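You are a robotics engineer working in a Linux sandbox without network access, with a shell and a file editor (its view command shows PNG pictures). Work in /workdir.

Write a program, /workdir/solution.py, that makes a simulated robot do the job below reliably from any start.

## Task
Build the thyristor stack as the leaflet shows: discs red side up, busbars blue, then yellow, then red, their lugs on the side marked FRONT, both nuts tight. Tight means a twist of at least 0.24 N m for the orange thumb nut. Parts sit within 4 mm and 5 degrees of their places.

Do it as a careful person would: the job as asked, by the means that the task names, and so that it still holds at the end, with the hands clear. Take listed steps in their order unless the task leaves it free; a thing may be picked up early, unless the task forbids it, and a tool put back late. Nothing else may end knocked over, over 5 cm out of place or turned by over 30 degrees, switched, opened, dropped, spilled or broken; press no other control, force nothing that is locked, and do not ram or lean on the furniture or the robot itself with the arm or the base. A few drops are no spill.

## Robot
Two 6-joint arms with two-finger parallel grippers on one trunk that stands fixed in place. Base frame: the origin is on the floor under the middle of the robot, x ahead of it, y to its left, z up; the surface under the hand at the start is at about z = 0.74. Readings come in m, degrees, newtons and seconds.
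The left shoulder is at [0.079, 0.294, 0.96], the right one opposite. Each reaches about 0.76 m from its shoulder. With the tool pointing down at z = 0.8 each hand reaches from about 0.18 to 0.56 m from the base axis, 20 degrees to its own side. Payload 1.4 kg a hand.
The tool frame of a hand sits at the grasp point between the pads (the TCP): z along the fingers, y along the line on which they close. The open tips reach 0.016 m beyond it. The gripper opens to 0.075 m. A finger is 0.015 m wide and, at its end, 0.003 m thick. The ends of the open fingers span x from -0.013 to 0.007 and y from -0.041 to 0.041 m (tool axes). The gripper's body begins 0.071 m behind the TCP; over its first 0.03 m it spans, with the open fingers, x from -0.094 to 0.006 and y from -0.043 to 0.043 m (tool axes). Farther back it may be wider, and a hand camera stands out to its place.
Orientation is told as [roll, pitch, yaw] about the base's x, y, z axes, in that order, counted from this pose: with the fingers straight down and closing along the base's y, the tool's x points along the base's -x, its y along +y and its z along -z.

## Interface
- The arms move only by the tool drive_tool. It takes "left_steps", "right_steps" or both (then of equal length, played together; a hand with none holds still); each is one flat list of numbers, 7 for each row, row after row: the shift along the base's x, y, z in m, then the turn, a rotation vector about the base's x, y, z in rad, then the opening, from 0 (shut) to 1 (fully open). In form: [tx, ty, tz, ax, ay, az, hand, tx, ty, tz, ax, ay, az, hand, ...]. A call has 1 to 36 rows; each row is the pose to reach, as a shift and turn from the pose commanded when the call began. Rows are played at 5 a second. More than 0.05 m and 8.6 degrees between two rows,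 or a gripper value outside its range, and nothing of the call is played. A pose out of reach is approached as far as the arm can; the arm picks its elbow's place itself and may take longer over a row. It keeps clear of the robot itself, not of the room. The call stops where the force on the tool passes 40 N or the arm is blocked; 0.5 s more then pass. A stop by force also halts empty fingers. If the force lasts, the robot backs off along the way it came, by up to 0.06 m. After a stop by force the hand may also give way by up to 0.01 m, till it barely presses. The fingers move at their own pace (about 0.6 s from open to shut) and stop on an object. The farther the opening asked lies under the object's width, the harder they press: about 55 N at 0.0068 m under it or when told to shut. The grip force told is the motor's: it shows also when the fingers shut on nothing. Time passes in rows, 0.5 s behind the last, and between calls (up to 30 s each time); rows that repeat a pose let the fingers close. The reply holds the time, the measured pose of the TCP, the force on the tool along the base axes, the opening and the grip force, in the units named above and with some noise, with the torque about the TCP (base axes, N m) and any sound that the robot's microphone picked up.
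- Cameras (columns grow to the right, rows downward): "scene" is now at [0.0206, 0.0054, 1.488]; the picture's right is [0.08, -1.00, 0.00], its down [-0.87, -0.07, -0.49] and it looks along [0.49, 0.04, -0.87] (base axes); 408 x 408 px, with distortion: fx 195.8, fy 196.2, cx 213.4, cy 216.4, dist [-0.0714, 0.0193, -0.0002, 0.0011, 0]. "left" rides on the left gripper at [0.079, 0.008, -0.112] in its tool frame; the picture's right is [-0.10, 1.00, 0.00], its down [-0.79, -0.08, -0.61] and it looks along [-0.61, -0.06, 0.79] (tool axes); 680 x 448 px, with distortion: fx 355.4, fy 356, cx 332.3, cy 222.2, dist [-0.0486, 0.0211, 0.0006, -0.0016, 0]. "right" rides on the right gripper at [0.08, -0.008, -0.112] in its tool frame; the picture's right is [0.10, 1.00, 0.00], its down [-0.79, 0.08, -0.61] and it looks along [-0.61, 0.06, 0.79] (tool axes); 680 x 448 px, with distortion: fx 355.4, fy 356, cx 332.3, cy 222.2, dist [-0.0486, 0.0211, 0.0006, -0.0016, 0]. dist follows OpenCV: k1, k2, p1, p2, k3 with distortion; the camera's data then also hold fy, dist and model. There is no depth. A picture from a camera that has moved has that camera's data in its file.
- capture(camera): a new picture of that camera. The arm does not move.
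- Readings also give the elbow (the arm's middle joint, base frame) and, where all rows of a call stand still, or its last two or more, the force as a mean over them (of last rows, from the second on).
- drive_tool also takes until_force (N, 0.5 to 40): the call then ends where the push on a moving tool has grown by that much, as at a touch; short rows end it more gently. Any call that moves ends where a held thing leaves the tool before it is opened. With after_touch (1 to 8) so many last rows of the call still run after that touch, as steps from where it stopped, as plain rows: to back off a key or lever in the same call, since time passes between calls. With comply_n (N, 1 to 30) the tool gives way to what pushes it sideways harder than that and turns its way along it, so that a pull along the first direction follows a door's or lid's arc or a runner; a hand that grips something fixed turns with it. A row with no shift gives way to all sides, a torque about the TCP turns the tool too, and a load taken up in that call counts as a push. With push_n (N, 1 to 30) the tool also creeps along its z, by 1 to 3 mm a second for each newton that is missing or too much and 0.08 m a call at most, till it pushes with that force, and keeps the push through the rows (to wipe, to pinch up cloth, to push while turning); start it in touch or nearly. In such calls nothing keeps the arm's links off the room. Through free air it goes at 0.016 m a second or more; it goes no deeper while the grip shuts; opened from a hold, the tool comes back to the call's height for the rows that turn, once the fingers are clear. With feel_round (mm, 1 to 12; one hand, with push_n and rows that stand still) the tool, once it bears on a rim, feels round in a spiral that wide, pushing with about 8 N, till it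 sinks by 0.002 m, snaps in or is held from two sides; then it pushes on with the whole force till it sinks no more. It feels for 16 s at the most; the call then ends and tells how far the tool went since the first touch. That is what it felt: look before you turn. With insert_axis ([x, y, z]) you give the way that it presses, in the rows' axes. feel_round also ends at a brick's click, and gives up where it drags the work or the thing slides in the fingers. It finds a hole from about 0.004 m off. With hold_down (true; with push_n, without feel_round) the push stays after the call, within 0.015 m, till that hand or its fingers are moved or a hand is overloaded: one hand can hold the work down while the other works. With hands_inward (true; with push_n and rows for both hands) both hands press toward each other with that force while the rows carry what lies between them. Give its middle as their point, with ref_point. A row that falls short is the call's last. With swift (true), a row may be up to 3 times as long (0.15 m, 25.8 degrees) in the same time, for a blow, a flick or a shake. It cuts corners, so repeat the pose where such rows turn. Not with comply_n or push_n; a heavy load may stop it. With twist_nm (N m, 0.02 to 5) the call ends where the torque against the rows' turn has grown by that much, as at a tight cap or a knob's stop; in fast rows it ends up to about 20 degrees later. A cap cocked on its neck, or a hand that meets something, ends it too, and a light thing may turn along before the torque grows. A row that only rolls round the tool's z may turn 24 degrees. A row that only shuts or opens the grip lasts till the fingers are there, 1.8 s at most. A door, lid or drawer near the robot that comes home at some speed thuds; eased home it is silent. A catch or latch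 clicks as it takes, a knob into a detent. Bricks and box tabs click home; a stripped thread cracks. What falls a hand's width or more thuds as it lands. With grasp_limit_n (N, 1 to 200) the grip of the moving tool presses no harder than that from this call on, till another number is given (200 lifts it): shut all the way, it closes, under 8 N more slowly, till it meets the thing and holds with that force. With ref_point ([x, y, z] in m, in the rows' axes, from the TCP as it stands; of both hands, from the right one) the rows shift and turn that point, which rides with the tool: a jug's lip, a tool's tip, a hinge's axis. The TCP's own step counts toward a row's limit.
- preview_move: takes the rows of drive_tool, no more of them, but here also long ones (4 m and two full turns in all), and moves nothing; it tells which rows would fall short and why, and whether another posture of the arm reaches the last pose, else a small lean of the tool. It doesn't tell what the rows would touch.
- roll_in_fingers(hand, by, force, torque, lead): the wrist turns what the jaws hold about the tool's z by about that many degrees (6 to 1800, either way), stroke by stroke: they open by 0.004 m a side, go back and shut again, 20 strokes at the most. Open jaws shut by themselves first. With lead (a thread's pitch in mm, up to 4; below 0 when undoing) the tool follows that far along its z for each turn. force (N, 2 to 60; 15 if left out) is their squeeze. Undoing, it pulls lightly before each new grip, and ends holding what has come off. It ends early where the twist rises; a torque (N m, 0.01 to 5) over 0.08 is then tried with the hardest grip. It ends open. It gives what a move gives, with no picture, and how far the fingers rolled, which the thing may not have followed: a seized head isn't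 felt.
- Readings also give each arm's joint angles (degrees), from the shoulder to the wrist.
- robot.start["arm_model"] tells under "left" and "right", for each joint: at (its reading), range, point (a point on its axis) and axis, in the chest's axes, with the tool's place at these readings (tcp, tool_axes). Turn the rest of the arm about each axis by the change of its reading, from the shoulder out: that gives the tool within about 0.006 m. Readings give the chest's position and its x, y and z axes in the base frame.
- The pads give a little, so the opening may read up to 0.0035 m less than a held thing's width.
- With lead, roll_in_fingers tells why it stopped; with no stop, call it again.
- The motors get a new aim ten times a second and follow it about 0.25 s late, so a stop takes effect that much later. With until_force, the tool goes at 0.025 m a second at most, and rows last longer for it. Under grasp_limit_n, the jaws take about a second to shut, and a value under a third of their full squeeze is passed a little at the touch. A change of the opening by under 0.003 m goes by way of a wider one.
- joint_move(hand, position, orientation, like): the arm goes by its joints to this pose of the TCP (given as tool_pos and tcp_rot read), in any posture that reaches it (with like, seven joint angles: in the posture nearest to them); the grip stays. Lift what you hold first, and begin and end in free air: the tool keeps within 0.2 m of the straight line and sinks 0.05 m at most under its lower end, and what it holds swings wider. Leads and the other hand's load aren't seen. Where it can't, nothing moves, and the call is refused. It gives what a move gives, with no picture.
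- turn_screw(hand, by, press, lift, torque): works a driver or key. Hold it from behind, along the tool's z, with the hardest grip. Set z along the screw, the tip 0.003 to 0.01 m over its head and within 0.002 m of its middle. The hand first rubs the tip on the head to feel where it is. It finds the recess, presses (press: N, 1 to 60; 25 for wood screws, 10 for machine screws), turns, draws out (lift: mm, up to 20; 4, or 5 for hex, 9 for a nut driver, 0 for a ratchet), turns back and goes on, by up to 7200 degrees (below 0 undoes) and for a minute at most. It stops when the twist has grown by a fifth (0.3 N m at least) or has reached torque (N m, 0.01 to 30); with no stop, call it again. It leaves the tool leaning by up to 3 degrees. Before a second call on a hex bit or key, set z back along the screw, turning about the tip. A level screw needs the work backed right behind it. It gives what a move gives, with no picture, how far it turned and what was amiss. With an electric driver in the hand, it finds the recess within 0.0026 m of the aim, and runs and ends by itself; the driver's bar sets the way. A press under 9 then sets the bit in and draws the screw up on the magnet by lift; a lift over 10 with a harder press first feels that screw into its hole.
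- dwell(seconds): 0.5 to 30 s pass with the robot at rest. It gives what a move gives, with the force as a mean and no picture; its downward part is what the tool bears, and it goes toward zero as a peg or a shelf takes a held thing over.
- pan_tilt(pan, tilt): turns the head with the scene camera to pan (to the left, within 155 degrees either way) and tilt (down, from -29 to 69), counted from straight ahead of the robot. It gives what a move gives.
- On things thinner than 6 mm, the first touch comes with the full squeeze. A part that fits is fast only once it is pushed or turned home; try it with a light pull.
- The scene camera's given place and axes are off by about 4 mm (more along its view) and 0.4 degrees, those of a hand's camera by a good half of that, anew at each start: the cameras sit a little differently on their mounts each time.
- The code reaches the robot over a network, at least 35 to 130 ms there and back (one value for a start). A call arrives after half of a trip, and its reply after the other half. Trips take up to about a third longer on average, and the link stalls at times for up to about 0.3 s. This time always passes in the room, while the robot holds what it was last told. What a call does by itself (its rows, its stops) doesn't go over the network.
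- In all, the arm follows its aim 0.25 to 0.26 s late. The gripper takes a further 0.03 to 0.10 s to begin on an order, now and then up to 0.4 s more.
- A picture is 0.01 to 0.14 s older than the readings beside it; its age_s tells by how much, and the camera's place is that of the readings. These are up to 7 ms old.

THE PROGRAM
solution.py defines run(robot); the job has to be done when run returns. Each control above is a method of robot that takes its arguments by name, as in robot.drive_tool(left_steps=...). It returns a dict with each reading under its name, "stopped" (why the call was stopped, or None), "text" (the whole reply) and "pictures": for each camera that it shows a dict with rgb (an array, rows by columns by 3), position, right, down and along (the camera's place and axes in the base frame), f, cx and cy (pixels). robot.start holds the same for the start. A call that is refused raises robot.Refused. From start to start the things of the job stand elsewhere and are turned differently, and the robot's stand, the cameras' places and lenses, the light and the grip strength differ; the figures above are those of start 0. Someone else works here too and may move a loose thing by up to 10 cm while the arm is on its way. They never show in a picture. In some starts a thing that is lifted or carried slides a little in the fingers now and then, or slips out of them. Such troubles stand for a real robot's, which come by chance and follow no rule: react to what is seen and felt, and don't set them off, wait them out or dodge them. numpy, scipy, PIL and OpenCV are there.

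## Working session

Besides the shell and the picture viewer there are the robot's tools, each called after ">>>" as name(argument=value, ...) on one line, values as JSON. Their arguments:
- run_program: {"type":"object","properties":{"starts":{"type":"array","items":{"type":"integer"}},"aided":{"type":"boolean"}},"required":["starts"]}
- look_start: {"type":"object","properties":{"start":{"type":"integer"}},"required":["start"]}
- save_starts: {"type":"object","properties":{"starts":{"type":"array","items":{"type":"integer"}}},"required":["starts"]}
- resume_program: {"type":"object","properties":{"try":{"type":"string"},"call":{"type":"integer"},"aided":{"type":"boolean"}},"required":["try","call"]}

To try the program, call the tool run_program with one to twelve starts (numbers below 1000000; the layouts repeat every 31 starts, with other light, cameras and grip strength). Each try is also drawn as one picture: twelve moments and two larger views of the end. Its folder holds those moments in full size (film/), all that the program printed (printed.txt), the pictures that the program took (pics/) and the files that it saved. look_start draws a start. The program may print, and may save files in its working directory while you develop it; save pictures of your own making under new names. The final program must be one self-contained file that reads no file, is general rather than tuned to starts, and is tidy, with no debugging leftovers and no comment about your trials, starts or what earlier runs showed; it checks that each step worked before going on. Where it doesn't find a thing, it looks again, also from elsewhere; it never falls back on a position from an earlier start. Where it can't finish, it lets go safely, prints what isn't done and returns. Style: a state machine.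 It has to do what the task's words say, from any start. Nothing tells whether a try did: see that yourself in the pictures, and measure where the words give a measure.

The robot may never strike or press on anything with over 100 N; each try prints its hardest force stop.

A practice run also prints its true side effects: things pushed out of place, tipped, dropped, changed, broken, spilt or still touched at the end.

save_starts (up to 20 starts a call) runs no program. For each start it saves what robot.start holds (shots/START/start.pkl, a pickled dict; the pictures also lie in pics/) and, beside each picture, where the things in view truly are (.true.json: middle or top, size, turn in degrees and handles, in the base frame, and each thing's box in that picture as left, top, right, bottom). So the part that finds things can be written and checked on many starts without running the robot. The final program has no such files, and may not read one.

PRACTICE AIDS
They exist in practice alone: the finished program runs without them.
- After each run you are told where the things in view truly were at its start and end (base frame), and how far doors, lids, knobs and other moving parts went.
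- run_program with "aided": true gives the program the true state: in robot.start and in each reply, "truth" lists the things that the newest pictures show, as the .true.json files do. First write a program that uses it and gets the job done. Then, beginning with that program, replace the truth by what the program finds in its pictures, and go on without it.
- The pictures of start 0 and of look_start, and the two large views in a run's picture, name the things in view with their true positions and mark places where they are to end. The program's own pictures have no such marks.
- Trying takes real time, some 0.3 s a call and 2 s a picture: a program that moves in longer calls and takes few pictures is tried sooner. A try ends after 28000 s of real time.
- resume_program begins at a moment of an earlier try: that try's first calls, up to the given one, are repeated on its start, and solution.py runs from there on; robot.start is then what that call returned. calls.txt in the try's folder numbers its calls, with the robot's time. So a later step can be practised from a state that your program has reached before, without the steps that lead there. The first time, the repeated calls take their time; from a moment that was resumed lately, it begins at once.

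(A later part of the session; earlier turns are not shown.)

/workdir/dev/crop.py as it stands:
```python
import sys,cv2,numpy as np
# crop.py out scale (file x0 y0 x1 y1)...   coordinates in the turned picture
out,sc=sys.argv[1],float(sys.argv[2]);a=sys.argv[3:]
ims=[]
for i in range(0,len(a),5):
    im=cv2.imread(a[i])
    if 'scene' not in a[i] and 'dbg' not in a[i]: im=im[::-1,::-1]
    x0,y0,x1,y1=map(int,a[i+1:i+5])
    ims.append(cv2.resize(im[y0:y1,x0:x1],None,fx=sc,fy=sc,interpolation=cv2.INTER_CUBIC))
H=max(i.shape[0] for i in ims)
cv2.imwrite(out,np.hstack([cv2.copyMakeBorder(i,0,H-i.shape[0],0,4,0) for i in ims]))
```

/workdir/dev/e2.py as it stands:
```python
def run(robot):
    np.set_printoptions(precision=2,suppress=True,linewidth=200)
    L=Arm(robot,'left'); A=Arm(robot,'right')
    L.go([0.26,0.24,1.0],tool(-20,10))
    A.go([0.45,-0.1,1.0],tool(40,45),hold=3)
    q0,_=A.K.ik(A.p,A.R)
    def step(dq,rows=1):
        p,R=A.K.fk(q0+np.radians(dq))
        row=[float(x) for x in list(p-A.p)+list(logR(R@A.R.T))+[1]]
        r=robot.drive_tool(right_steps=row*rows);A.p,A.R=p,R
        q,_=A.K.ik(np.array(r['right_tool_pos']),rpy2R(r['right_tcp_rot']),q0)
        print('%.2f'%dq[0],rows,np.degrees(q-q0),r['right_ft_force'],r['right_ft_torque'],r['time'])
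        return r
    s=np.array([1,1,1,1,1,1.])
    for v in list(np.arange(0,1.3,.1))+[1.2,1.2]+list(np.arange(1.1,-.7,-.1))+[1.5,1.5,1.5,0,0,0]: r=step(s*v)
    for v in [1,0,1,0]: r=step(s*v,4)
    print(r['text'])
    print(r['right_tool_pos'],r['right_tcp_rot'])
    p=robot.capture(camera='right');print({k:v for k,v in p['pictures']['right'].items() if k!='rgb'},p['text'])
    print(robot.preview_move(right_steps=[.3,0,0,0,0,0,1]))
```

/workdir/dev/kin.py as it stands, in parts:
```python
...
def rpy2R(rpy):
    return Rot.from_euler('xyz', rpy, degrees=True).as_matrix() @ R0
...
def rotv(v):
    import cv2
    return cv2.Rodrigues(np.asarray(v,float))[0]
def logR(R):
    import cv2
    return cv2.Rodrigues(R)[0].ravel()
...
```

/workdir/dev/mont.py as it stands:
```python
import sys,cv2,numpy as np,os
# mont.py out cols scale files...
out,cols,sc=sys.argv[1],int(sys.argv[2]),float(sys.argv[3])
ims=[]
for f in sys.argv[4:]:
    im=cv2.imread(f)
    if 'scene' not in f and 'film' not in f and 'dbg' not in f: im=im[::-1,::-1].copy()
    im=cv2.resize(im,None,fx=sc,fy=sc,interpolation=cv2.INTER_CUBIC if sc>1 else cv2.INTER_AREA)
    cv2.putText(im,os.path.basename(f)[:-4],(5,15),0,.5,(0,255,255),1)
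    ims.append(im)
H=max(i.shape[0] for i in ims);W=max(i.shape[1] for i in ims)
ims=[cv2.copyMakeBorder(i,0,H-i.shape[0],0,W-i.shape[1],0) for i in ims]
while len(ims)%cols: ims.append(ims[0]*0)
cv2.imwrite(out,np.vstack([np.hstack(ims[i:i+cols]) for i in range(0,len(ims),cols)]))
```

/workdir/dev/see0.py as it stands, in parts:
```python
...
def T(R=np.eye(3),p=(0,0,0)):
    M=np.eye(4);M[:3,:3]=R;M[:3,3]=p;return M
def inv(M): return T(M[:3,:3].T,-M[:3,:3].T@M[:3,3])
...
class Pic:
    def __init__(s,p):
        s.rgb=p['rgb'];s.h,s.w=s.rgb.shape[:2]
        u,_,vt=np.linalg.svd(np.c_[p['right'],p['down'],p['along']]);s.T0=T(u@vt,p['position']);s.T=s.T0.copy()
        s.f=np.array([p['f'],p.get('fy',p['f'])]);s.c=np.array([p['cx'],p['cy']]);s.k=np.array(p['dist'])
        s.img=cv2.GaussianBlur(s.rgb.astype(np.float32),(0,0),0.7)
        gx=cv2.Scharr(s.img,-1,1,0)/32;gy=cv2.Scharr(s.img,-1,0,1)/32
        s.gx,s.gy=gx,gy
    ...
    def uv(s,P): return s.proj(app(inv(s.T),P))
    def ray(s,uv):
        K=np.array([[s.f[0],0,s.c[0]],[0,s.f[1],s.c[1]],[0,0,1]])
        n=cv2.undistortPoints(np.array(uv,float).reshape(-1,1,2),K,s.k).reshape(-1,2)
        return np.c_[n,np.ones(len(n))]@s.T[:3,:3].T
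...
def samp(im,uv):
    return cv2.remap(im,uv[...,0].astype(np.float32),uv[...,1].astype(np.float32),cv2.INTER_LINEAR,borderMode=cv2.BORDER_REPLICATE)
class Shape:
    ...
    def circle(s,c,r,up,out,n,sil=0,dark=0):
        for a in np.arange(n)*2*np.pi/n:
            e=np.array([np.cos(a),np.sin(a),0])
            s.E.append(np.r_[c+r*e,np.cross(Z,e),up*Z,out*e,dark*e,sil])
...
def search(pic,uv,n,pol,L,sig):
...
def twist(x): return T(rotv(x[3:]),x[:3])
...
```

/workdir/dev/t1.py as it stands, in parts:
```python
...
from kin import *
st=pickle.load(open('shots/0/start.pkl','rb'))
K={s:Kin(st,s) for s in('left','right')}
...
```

```bash
cd /workdir; python - <<'EOF'
import pickle,sys,numpy as np
sys.path.insert(0,'dev')
from see0 import *
np.set_printoptions(precision=2,suppress=True,linewidth=200)
for s in list(range(0,31,3)):
    st=pickle.load(open(f'shots/{s}/start.pkl','rb'))
    o=[]
    for side in('left','right'):
        p=st['pictures'][side];M=inv(T(rpy2R(st[side+'_tcp_rot']),st[side+'_tool_pos']))@Pic(p).T
        o+=[M[:3,3]*1e3,np.degrees(logR(M[:3,:3])),p['f'],p['rgb'].shape[:2]]
    print(s,*o,st['head pan, tilt'])
print(repr(p['position']),list(p['position']),list(p['right']))
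EOF
python dev/crop.py m.png 5 shots/0/pics/000_right.png 150 120 300 290 shots/0/pics/000_right.png 400 120 570 290; python dev/mont.py m2.png 4 1.1 $(for s in 0 1 6 7 12 15 22 25; do echo shots/$s/pics/000_scene.png; done)
```

```text
0 [  80.09    8.51 -112.83] [-28.51 -31.35  91.77] 355.4 (448, 680) [  79.64   -7.67 -112.16] [-30.66 -27.73  81.05] 355.4 (448, 680) [4.7, 60.4]
3 [  79.28    7.34 -112.65] [-28.5  -31.39  91.7 ] 355.4 (448, 680) [  79.59   -8.06 -112.01] [-30.63 -27.77  81.  ] 355.4 (448, 680) [6.5, 60.4]
6 [  80.71    7.41 -112.82] [-28.42 -31.49  91.78] 355.4 (448, 680) [  79.7    -7.62 -112.16] [-30.55 -27.85  81.16] 355.4 (448, 680) [-12.5, 61.2]
9 [  79.86    7.45 -112.41] [-28.48 -31.35  91.88] 355.4 (448, 680) [  79.79   -7.75 -112.08] [-30.62 -27.69  81.23] 355.4 (448, 680) [-3.5, 61.5]
12 [  79.4     6.77 -112.75] [-28.43 -31.31  91.73] 355.4 (448, 680) [  79.58   -8.07 -112.04] [-30.57 -27.68  81.06] 355.4 (448, 680) [-5.5, 56.1]
15 [  79.      6.69 -113.02] [-28.51 -31.37  91.81] 355.4 (448, 680) [  79.85   -8.27 -112.01] [-30.6  -27.79  81.11] 355.4 (448, 680) [2.3, 59.8]
18 [  79.92    8.98 -112.5 ] [-28.45 -31.35  91.82] 355.4 (448, 680) [  79.1    -7.81 -112.14] [-30.59 -27.61  81.15] 355.4 (448, 680) [-4.9, 62.8]
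21 [  79.29    8.74 -112.86] [-28.38 -31.19  91.79] 355.4 (448, 680) [  79.58   -7.55 -112.  ] [-30.54 -27.6   81.04] 355.4 (448, 680) [5.9, 61.6]
24 [  78.79    8.41 -112.72] [-28.48 -31.36  91.79] 355.4 (448, 680) [  79.08   -7.91 -111.97] [-30.65 -27.73  81.12] 355.4 (448, 680) [4.7, 64.4]
27 [  78.76    7.23 -112.98] [-28.33 -31.37  91.71] 355.4 (448, 680) [  79.41   -8.38 -112.12] [-30.51 -27.75  81.1 ] 355.4 (448, 680) [-7.8, 63.1]
30 [  78.76    8.14 -112.85] [-28.57 -31.32  91.72] 355.4 (448, 680) [  79.18   -7.85 -112.27] [-30.74 -27.72  81.05] 355.4 (448, 680) [-6.0, 60.1]
array([ 0.25, -0.23,  1.09]) [np.float64(0.2481), np.float64(-0.2292), np.float64(1.0855)] [np.float64(-0.0967), np.float64(0.9952), np.float64(0.007)]
```

View /workdir/m.png

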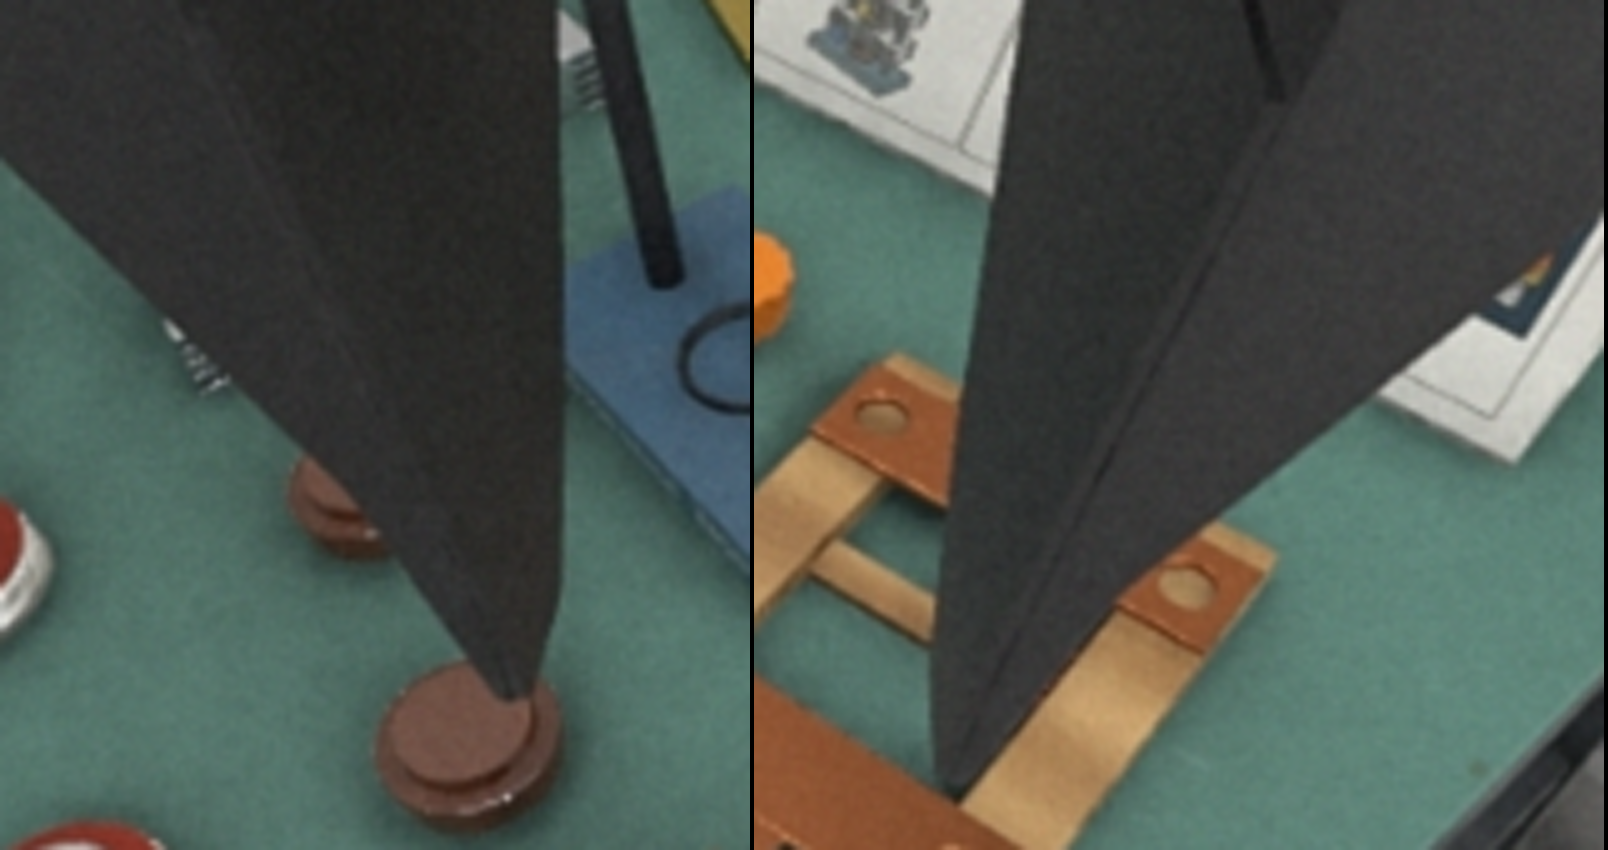

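View /workdir/m2.png

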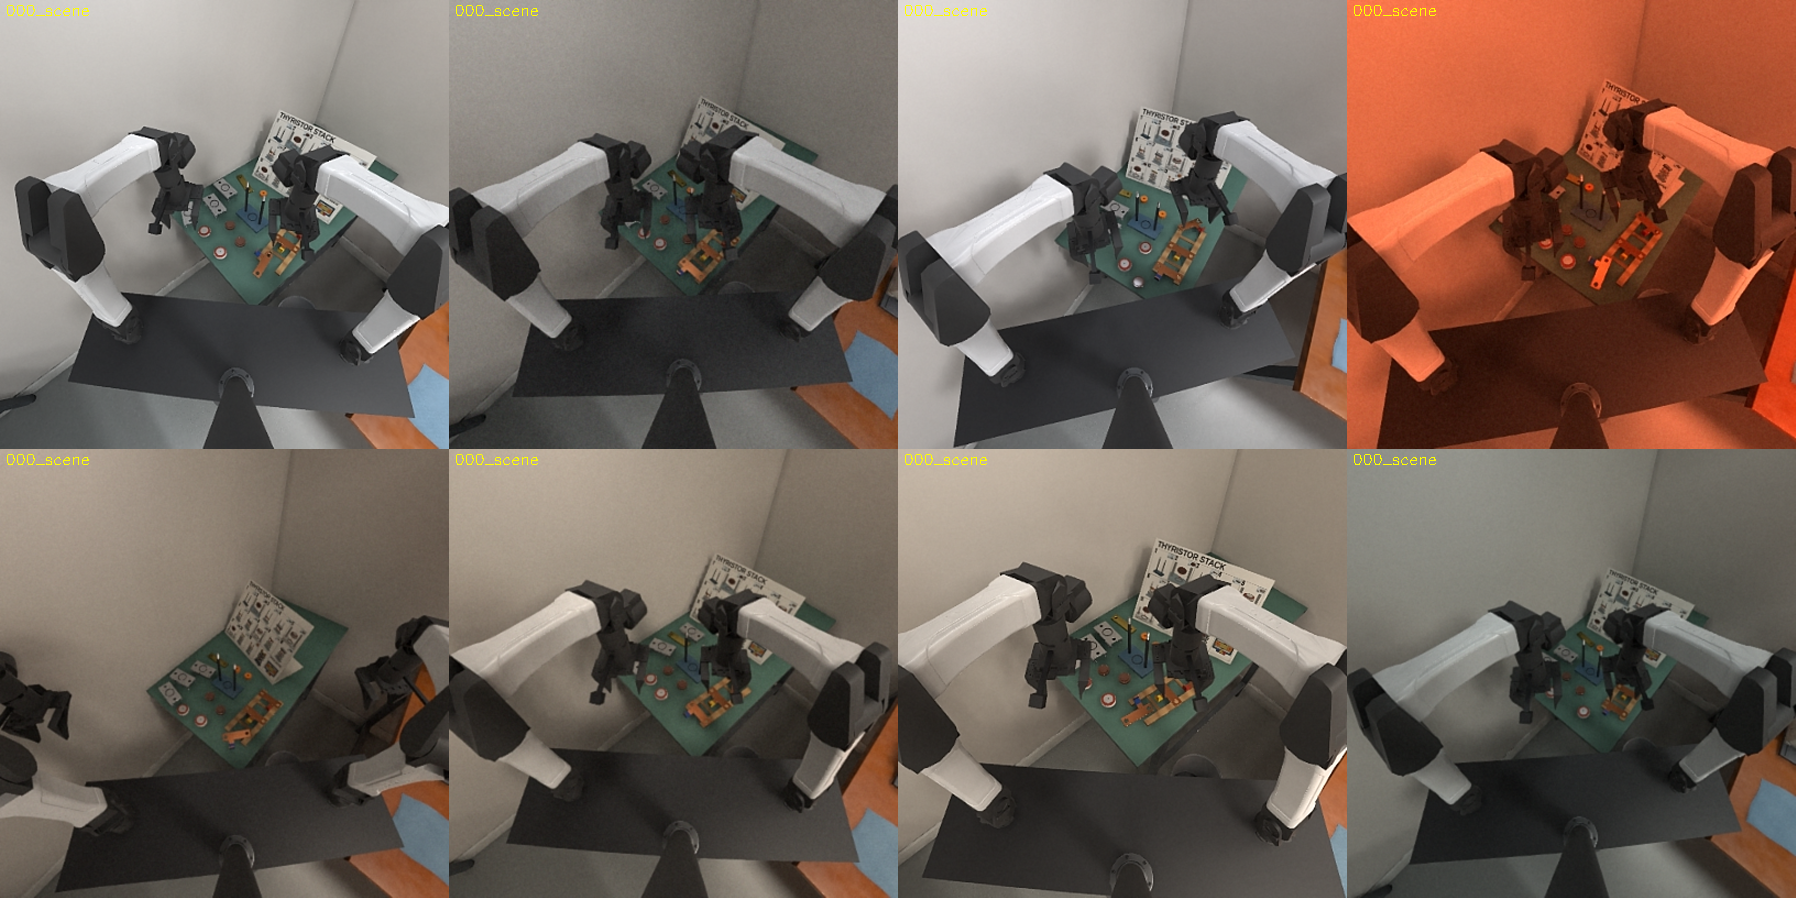

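```bash
cd /workdir; python - <<'EOF'
import pickle,sys,numpy as np
sys.path.insert(0,'dev')
from see0 import *
np.set_printoptions(precision=2,suppress=True,linewidth=200)
def Rx(a):return rotv([a,0,0])
def Ry(a):return rotv([0,a,0])
def Rz(a):return rotv([0,0,a])
def fk(q,side,c):
    s=1 if side=='right' else -1
    q=np.radians(q);a,b,cc,d,e,f=s*q[0],q[1],q[3]-np.pi/2,q[4],-s*(q[5]-np.pi/2),s*q[6]
    R1=Rz(a);p=np.array([c[0],-s*c[1],c[2]])+R1@[c[3],0,0];R2=R1@Ry(b);p=p+R2@[0,0,c[4]];R3=R2@Ry(cc);p=p+R3@[c[5],0,c[6]]
    R4=R3@Ry(d);p=p+R4@[c[7],0,0];R6=R4@Rz(e)@Rx(f);return T(R6@np.array([[0,0,1],[0,1,0],[-1,0,0]]),p+R6@[c[8],c[10],-c[9]])
from scipy.optimize import least_squares
c0=[.0598,.3,.9599,.02,.264,.245,.06,.074,.1663,.0441,0]
for run in('008_start0','008_start21','008_start22'):
  log=pickle.load(open(f'runs/{run}/log.pkl','rb'))
  for side in('left','right'):
    D=[d for d in log[1:45] if d['side']==side]
    M=np.array([(inv(T(rpy2R(d[side+'_tcp_rot']),d[side+'_tool_pos']))@Pic(d['pic']).T)[:3,3]*1e3 for d in D])
    E=np.array([(inv(fk(d[side+'_joint angles'],side,c0))@T(rpy2R(d[side+'_tcp_rot']),d[side+'_tool_pos']))[:3,3]*1e3 for d in D])
    print(run,side,np.median(M,0),M.std(0),'fk',E.mean(0),E.std(0))
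    if run=='008_start0':print(np.c_[M,E,[d[side+'_opening']*1e3 for d in D]][:12])
EOF
```

```text
008_start0 left [  79.9     7.76 -113.09] [0.28 0.24 0.18] fk [-0.32  0.2   0.04] [0.28 0.22 0.24]
[[  79.5     8.04 -113.11   -0.21    0.33   -0.11   56.1 ]
 [  79.41    7.73 -112.97    0.05    0.31   -0.12   75.  ]
 [  80.17    8.01 -113.04   -0.64   -0.22    0.37   75.  ]
 [  80.      7.77 -113.01   -0.3     0.03   -0.11   75.  ]
 [  79.66    7.69 -112.83   -0.39    0.53   -0.25   38.1 ]
 [  79.65    7.74 -113.25   -0.62    0.05   -0.09   75.  ]
 [  80.58    7.49 -112.89   -0.09    0.25   -0.1    75.  ]
 [  80.19    8.13 -113.23   -0.15    0.32    0.17   75.  ]
 [  80.09    7.86 -112.82    0.1     0.6    -0.11    0.  ]
 [  79.91    8.33 -113.46   -0.88    0.16    0.13   74.4 ]
 [  79.74    7.83 -113.47   -0.16    0.3     0.05   74.4 ]
 [  79.74    7.76 -113.12    0.04    0.53    0.19   74.4 ]]
008_start0 right [  79.36   -7.5  -111.97] [0.23 0.14 0.16] fk [-0.21 -0.02  0.02] [0.3  0.26 0.25]
[[  78.98   -7.42 -112.07    0.27   -0.24    0.17   56.1 ]
 [  79.26   -7.64 -112.31    0.15   -0.21    0.29   75.  ]
 [  79.79   -7.4  -111.85   -0.49    0.1     0.03   75.  ]
 [  79.25   -7.2  -111.82    0.26   -0.31    0.27   75.  ]
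 [  79.68   -7.73 -111.6    -0.21   -0.28    0.26    0.  ]
 [  79.32   -7.5  -112.06   -0.38   -0.09    0.01   74.8 ]
 [  79.49   -7.36 -111.88   -0.67   -0.04   -0.01   74.8 ]
 [  79.4    -7.53 -112.08   -0.22    0.15    0.36   74.8 ]
 [  79.66   -7.53 -112.15   -0.1     0.12   -0.2     0.  ]
 [  79.43   -7.73 -112.07   -0.68    0.18    0.01   74.4 ]
 [  79.15   -7.65 -112.1     0.04    0.02    0.13   74.4 ]
 [  79.41   -7.54 -111.88   -0.25    0.54    0.37   74.4 ]]
008_start21 left [  79.38    8.42 -113.22] [0.34 0.28 0.28] fk [-0.27  0.29 -0.07] [0.28 0.28 0.27]
008_start21 right [  79.08   -7.68 -111.89] [0.2  0.22 0.16] fk [-0.36 -0.1  -0.08] [0.22 0.26 0.23]
008_start22 left [  79.42    8.68 -113.2 ] [0.32 0.28 0.25] fk [-0.33  0.18 -0.04] [0.25 0.2  0.28]
008_start22 right [  79.14   -7.65 -111.88] [0.22 0.28 0.2 ] fk [-0.26 -0.17  0.01] [0.25 0.25 0.24]
```

```bash
cd /workdir; cat > dev/fing.py <<'EOF'
import pickle,sys,numpy as np
sys.path.insert(0,'dev')
from see0 import *
from scipy.optimize import least_squares
from scipy.sparse import lil_matrix
np.set_printoptions(precision=1,suppress=True,linewidth=200)
st=pickle.load(open('shots/0/start.pkl','rb'))
NOM={'left':T(rotv(np.radians([-28.47,-31.35,91.8])),[.0795,.0082,-.1131]),'right':T(rotv(np.radians([-30.6,-27.72,81.08])),[.0792,-.0076,-.1119])}
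p=Pic(st['pictures']['right']);p.T=NOM['right']
def back(u,v,ax,val):
    d=p.ray([[679-u,447-v]])[0];o=p.T[:3,3];return o+d*(val-o[ax])/d[ax]
V=np.array([back(150,152,0,.005),back(216,214,0,.005),back(249.4,259,0,.004),back(255,259.4,1,.0375),back(262,238,1,.0375),back(261.6,150,1,.0385)])
V[:,1]-=.0375;print(V*1e3)
obs=[]
for s in range(31):
    st=pickle.load(open(f'shots/{s}/start.pkl','rb'))
    for side in NOM: obs.append([Pic(st['pictures'][side]),side,st[side+'_opening'],(s,side)])
for s in(0,21,22):
    log=pickle.load(open(f'runs/008_start{s}/log.pkl','rb'))
    for d in log[1:45]:
        if d[d['side']+'_opening']<.07: obs.append([Pic(d['pic']),d['side'],d[d['side']+'_opening'],(s,d['side'])])
keys=sorted({o[3] for o in obs});X=np.zeros((len(keys),6))
N=[8,8,2,5,10]
def pts(V,op):
    P=np.vstack([V[i]+(V[i+1]-V[i])*((np.arange(n)+1)/(n+1))[:,None] for i,n in enumerate(N)]);D=np.repeat(np.diff(V,axis=0),N,0)
    P=P+[0,op/2,0];m=np.array([1,-1,1]);return np.vstack([P,P*m]),np.vstack([D,-D*m])
seg=np.tile(np.repeat(np.arange(5),N),2)
for L in(14,10,6,4,3,2,2):
    M=[]
    for pic,side,op,key in obs:
        k=keys.index(key);pic.T=NOM[side]@twist(X[k]);P,D=pts(V,op);uv=pic.uv(P);t=pic.uv(P+1e-3*D)-uv;n=np.c_[-t[:,1],t[:,0]];n/=np.linalg.norm(n,axis=1)[:,None]
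        c=uv[:33].mean(0);sg=np.sign(((c-uv[:33])*n[:33]).sum())
        d,ok,m=search(pic,uv,n,np.full(len(uv),sg),L,L)
        if op<.03: ok&=seg<(2 if op<.01 else 4)
        M.append((k,uv+n*d[:,None],n,ok))
    def res(x):
        Vv=x[:18].reshape(6,3);Xx=x[18:].reshape(-1,6);o=[]
        for (pic,side,op,key),(k,u,n,ok) in zip(obs,M):
            pic.T=NOM[side]@twist(Xx[k]);o.append(((pic.uv(pts(Vv,op)[0])-u)*n).sum(1)*ok/.3)
        return np.concatenate(o+[(Vv-V).ravel()/.002,(Xx/[.002,.002,.003,.004,.004,.004]).ravel()*.9])
    def wres(x):
        r=res(x);r[:len(w)]*=w;return r
    x=np.r_[V.ravel(),X.ravel()];S=lil_matrix((len(obs)*66+len(x),len(x)));S[:len(obs)*66,:18]=1
    for i,m in enumerate(M):S[i*66:i*66+66,18+6*m[0]:24+6*m[0]]=1
    for i in range(len(x)):S[len(obs)*66+i,i]=1
    from scipy.optimize._numdiff import approx_derivative
    w=np.ones(len(obs)*66)
    for it in range(4):
        J=approx_derivative(wres,x,method='2-point',sparsity=S,abs_step=1e-6);r=wres(x)
        x=x-np.linalg.solve((J.T@J).toarray(),J.T@r);r=res(x)[:len(w)]*.3;w=1/(1+(r/(L*.25))**2)
    V=x[:18].reshape(6,3);X=x[18:].reshape(-1,6);ok=np.concatenate([m[3] for m in M])
    print(L,ok.mean(),np.median(abs(r[ok])),(abs(r[ok])<1).mean())
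print(V*1e3)
for side in NOM:
    x=X[[k[1]==side for k in keys]]*([1e3]*3+[57.3]*3);print(side,np.round(x.mean(0),2).tolist(),np.round(x.std(0),2).tolist())
ims=[]
for i in(0,1,14,15,62,64,66,70):
    pic,side,op,key=obs[i];pic.T=NOM[side]@twist(X[keys.index(key)]);im=cv2.resize(pic.rgb[:,:,::-1],None,fx=2,fy=2,interpolation=cv2.INTER_CUBIC)
    for u in pic.uv(pts(V,op)[0]):cv2.circle(im,tuple(np.int32((u*2+.5)*16)),12,(255,0,255),-1,16,4)
    ims.append(im[::-1,::-1][240:600,240:1140])
cv2.imwrite('m.png',np.vstack([np.hstack(ims[i:i+2]) for i in range(0,8,2)]))
EOF
time python dev/fing.py
```

```text
[[  5.   20.7 -43.3]
 [  5.    8.5 -16. ]
 [  4.    3.4  14.2]
 [  5.6   0.   11.5]
 [ -5.8   0.   12.3]
 [-30.5   1.  -15.5]]
14 0.8568336425479283 0.2901828828622091 0.8006134969325154
10 0.862708719851577 0.17013942414483318 0.8632616487455197
6 0.2637600494743352 1.0983893291832734 0.4742086752637749
4 0.15893630179344465 0.523522945021272 0.6303501945525292
3 0.16326530612244897 0.35714101954414 0.71875
2 0.137291280148423 0.23411392275122792 0.829954954954955
2 0.1360544217687075 0.22600936370078356 0.8534090909090909
[[ 10.8  21.9 -59.1]
 [ 10.8   5.2 -18.9]
 [  6.    2.6  13.8]
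 [  2.9   0.2  17.4]
 [ -3.3   2.3  27.6]
 [  1.    5.5  41.1]]
left [0.02, -1.19, 0.93, 0.0, -0.1, -0.06] [1.72, 2.98, 4.47, 0.2, 0.52, 0.34]
right [0.37, 1.22, -1.1, -0.01, -0.04, -0.1] [1.54, 2.08, 4.98, 0.15, 0.15, 0.26]
real	0m10.214s
user	0m8.978s
sys	0m1.244s
```

View /workdir/m.png

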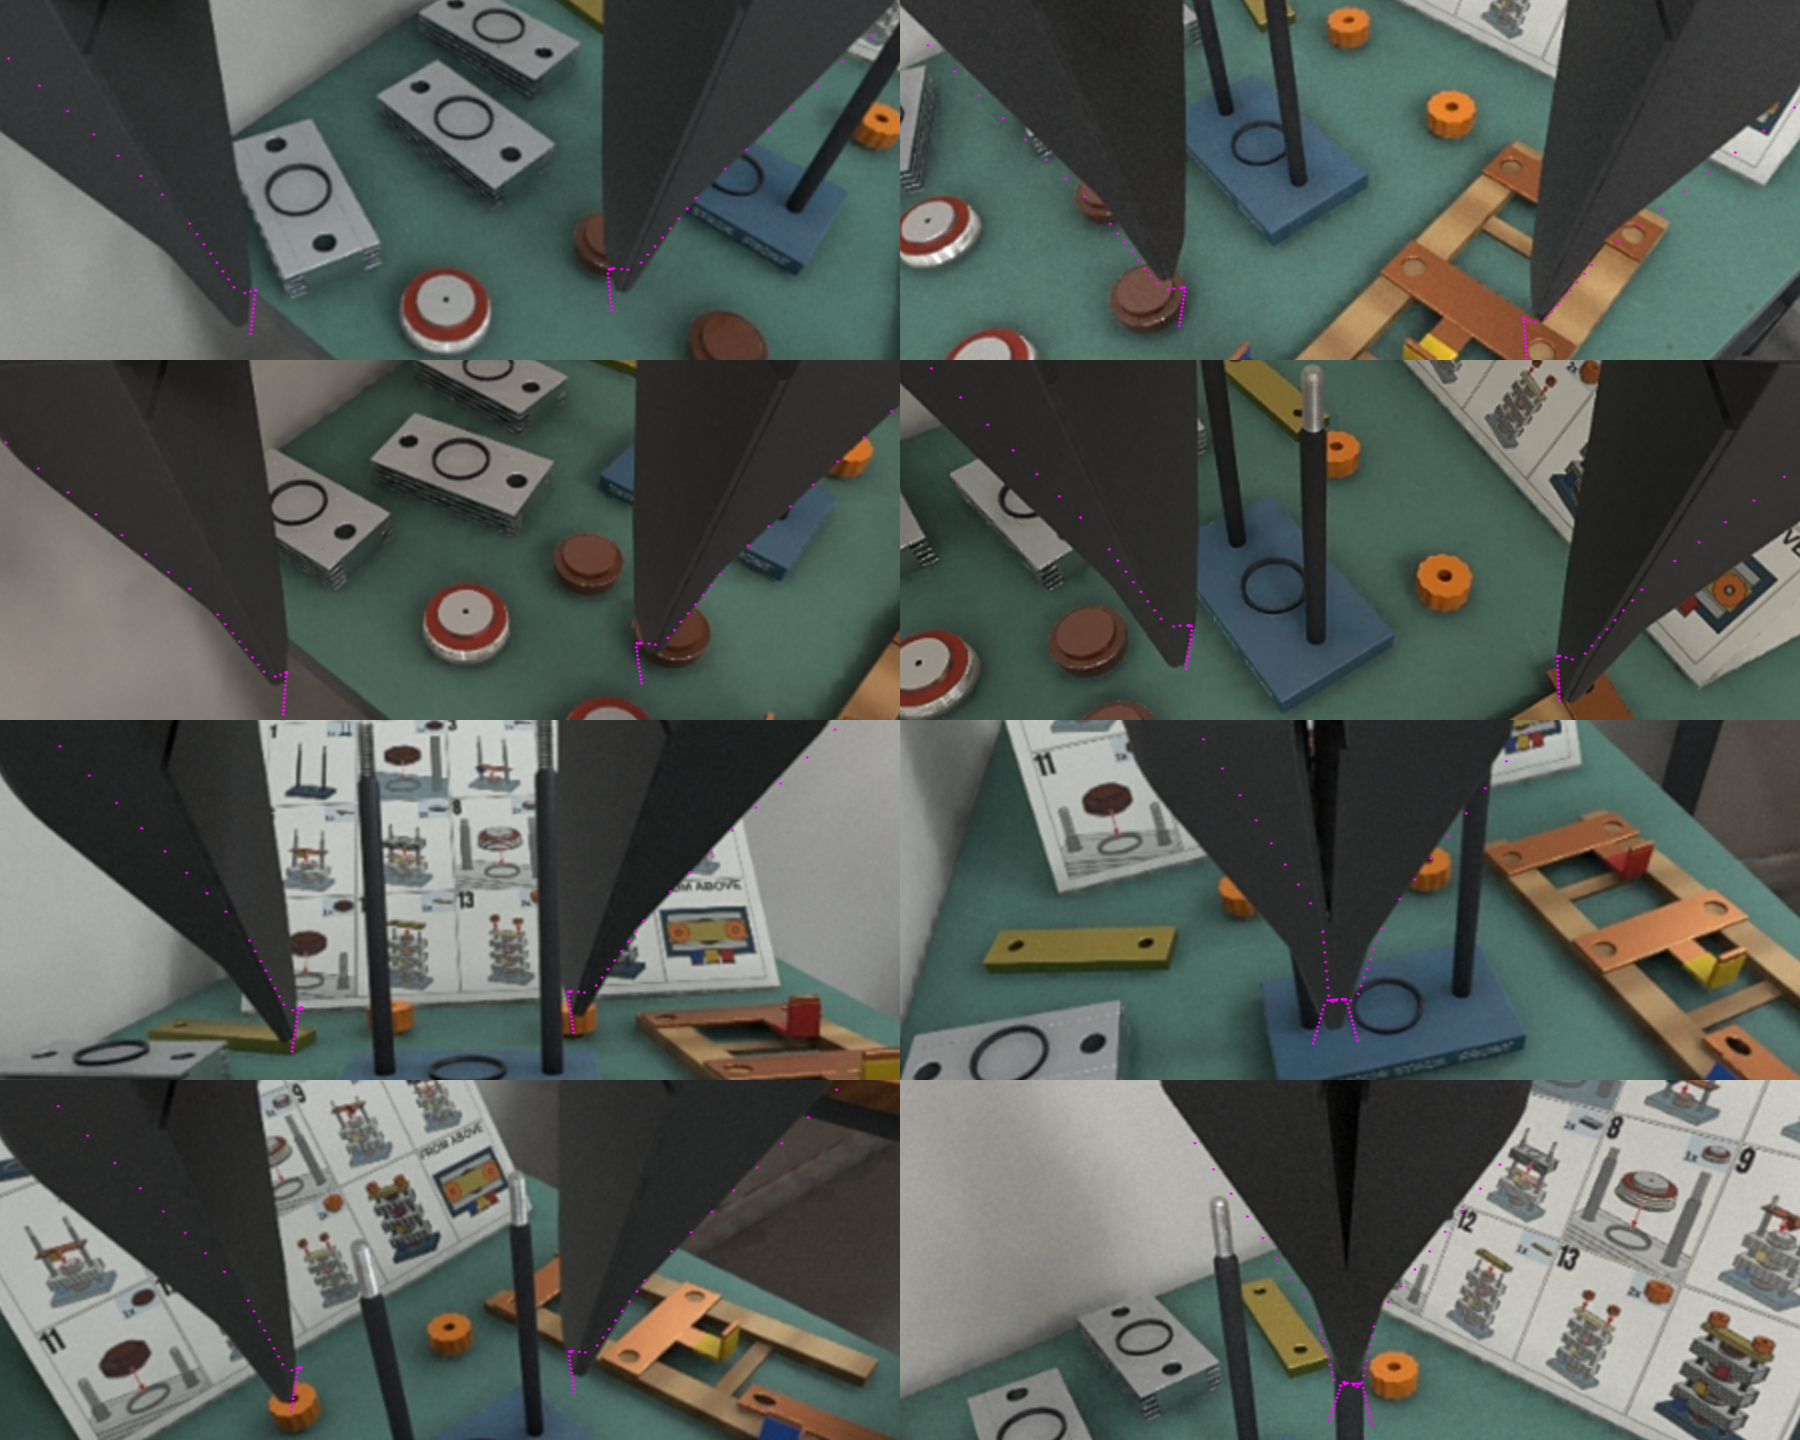

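```bash
cd /workdir; python - <<'EOF'
import re
s=open('dev/fing.py').read()
s=s.replace("V[:,1]-=.0375;print(V*1e3)","V[:,1]-=.0375\nV=np.array([[5,20.5,-40],[5,7.5,-12],[3,2.5,16],[0,0,16],[-6,0,9],[-32,1,-18.]])/1e3;V0=V.copy()")
s=s.replace("for L in(14,10,6,4,3,2,2):","""for (pic,side,op,key) in obs:
    if op<.07: continue
    best=None;g=pic.img.max(2)
    for dz in np.arange(-.012,.0121,.002):
        pic.T=NOM[side]@twist([0,0,dz,0,0,0]);P,D=pts(V,op);uv=pic.uv(P);t=pic.uv(P+1e-3*D)-uv;n=np.c_[-t[:,1],t[:,0]];n/=np.linalg.norm(n,axis=1)[:,None]
        n*=np.sign(((uv[:33].mean(0)-uv[:33])*n[:33]).sum())
        sh=np.stack(np.meshgrid(np.arange(-20,21),np.arange(-20,21)),-1).reshape(-1,1,2)
        sc=np.clip(np.log((samp(g,uv-2.5*n+sh)+5)/(samp(g,uv+2.5*n+sh)+5)),-.3,.3).mean(1)
        if best is None or sc.max()>best[0]:best=(sc.max(),dz,sh[sc.argmax(),0])
    X[keys.index(key),:3]=[-best[2][0]*.145/355,-best[2][1]*.145/355,best[1]]
for L in(6,5,4,3,3,2,2):""")
s=s.replace("o.append(((pic.uv(pts(Vv,op)[0])-u)*n).sum(1)*ok/.3)","P,D=pts(Vv,op);a=pic.uv(P);t=pic.uv(P+1e-3*D)-a;t/=np.linalg.norm(t,axis=1)[:,None];o.append(((a-u)[:,1]*t[:,0]-(a-u)[:,0]*t[:,1])*ok/.3)")
s=s.replace("(Vv-V).ravel()/.002","(Vv-V0).ravel()/.0007")
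open('dev/fing.py','w').write(s)
EOF
time python dev/fing.py
```

```text
6 0.8201917130488559 0.17191890601542098 0.906880301602262
5 0.8141620284477428 0.184762874488346 0.8955563995442462
4 0.7963821892393321 0.17109380029045687 0.9017666472529606
3 0.7855596784168213 0.1604907955197169 0.9183231647313521
3 0.7926716141001855 0.16355844134317998 0.9184708406475521
2 0.8042671614100185 0.13959822001551392 0.9482891195693964
2 0.8070500927643784 0.13595396059076204 0.9534482758620689
[[  7.6  16.6 -41.2]
 [  5.8   7.  -13.6]
 [  4.9   2.7  15.3]
 [  3.6   0.4  15.8]
 [ -7.5  -0.1  14. ]
 [-33.    0.6 -17.2]]
left [-0.84, 0.72, 1.55, -0.01, 0.11, 0.06] [1.42, 1.18, 3.17, 0.14, 0.13, 0.16]
right [0.19, 1.4, 0.24, -0.04, -0.06, -0.05] [1.26, 1.05, 3.19, 0.15, 0.12, 0.13]
real	0m14.882s
user	0m14.238s
sys	0m1.367s
```

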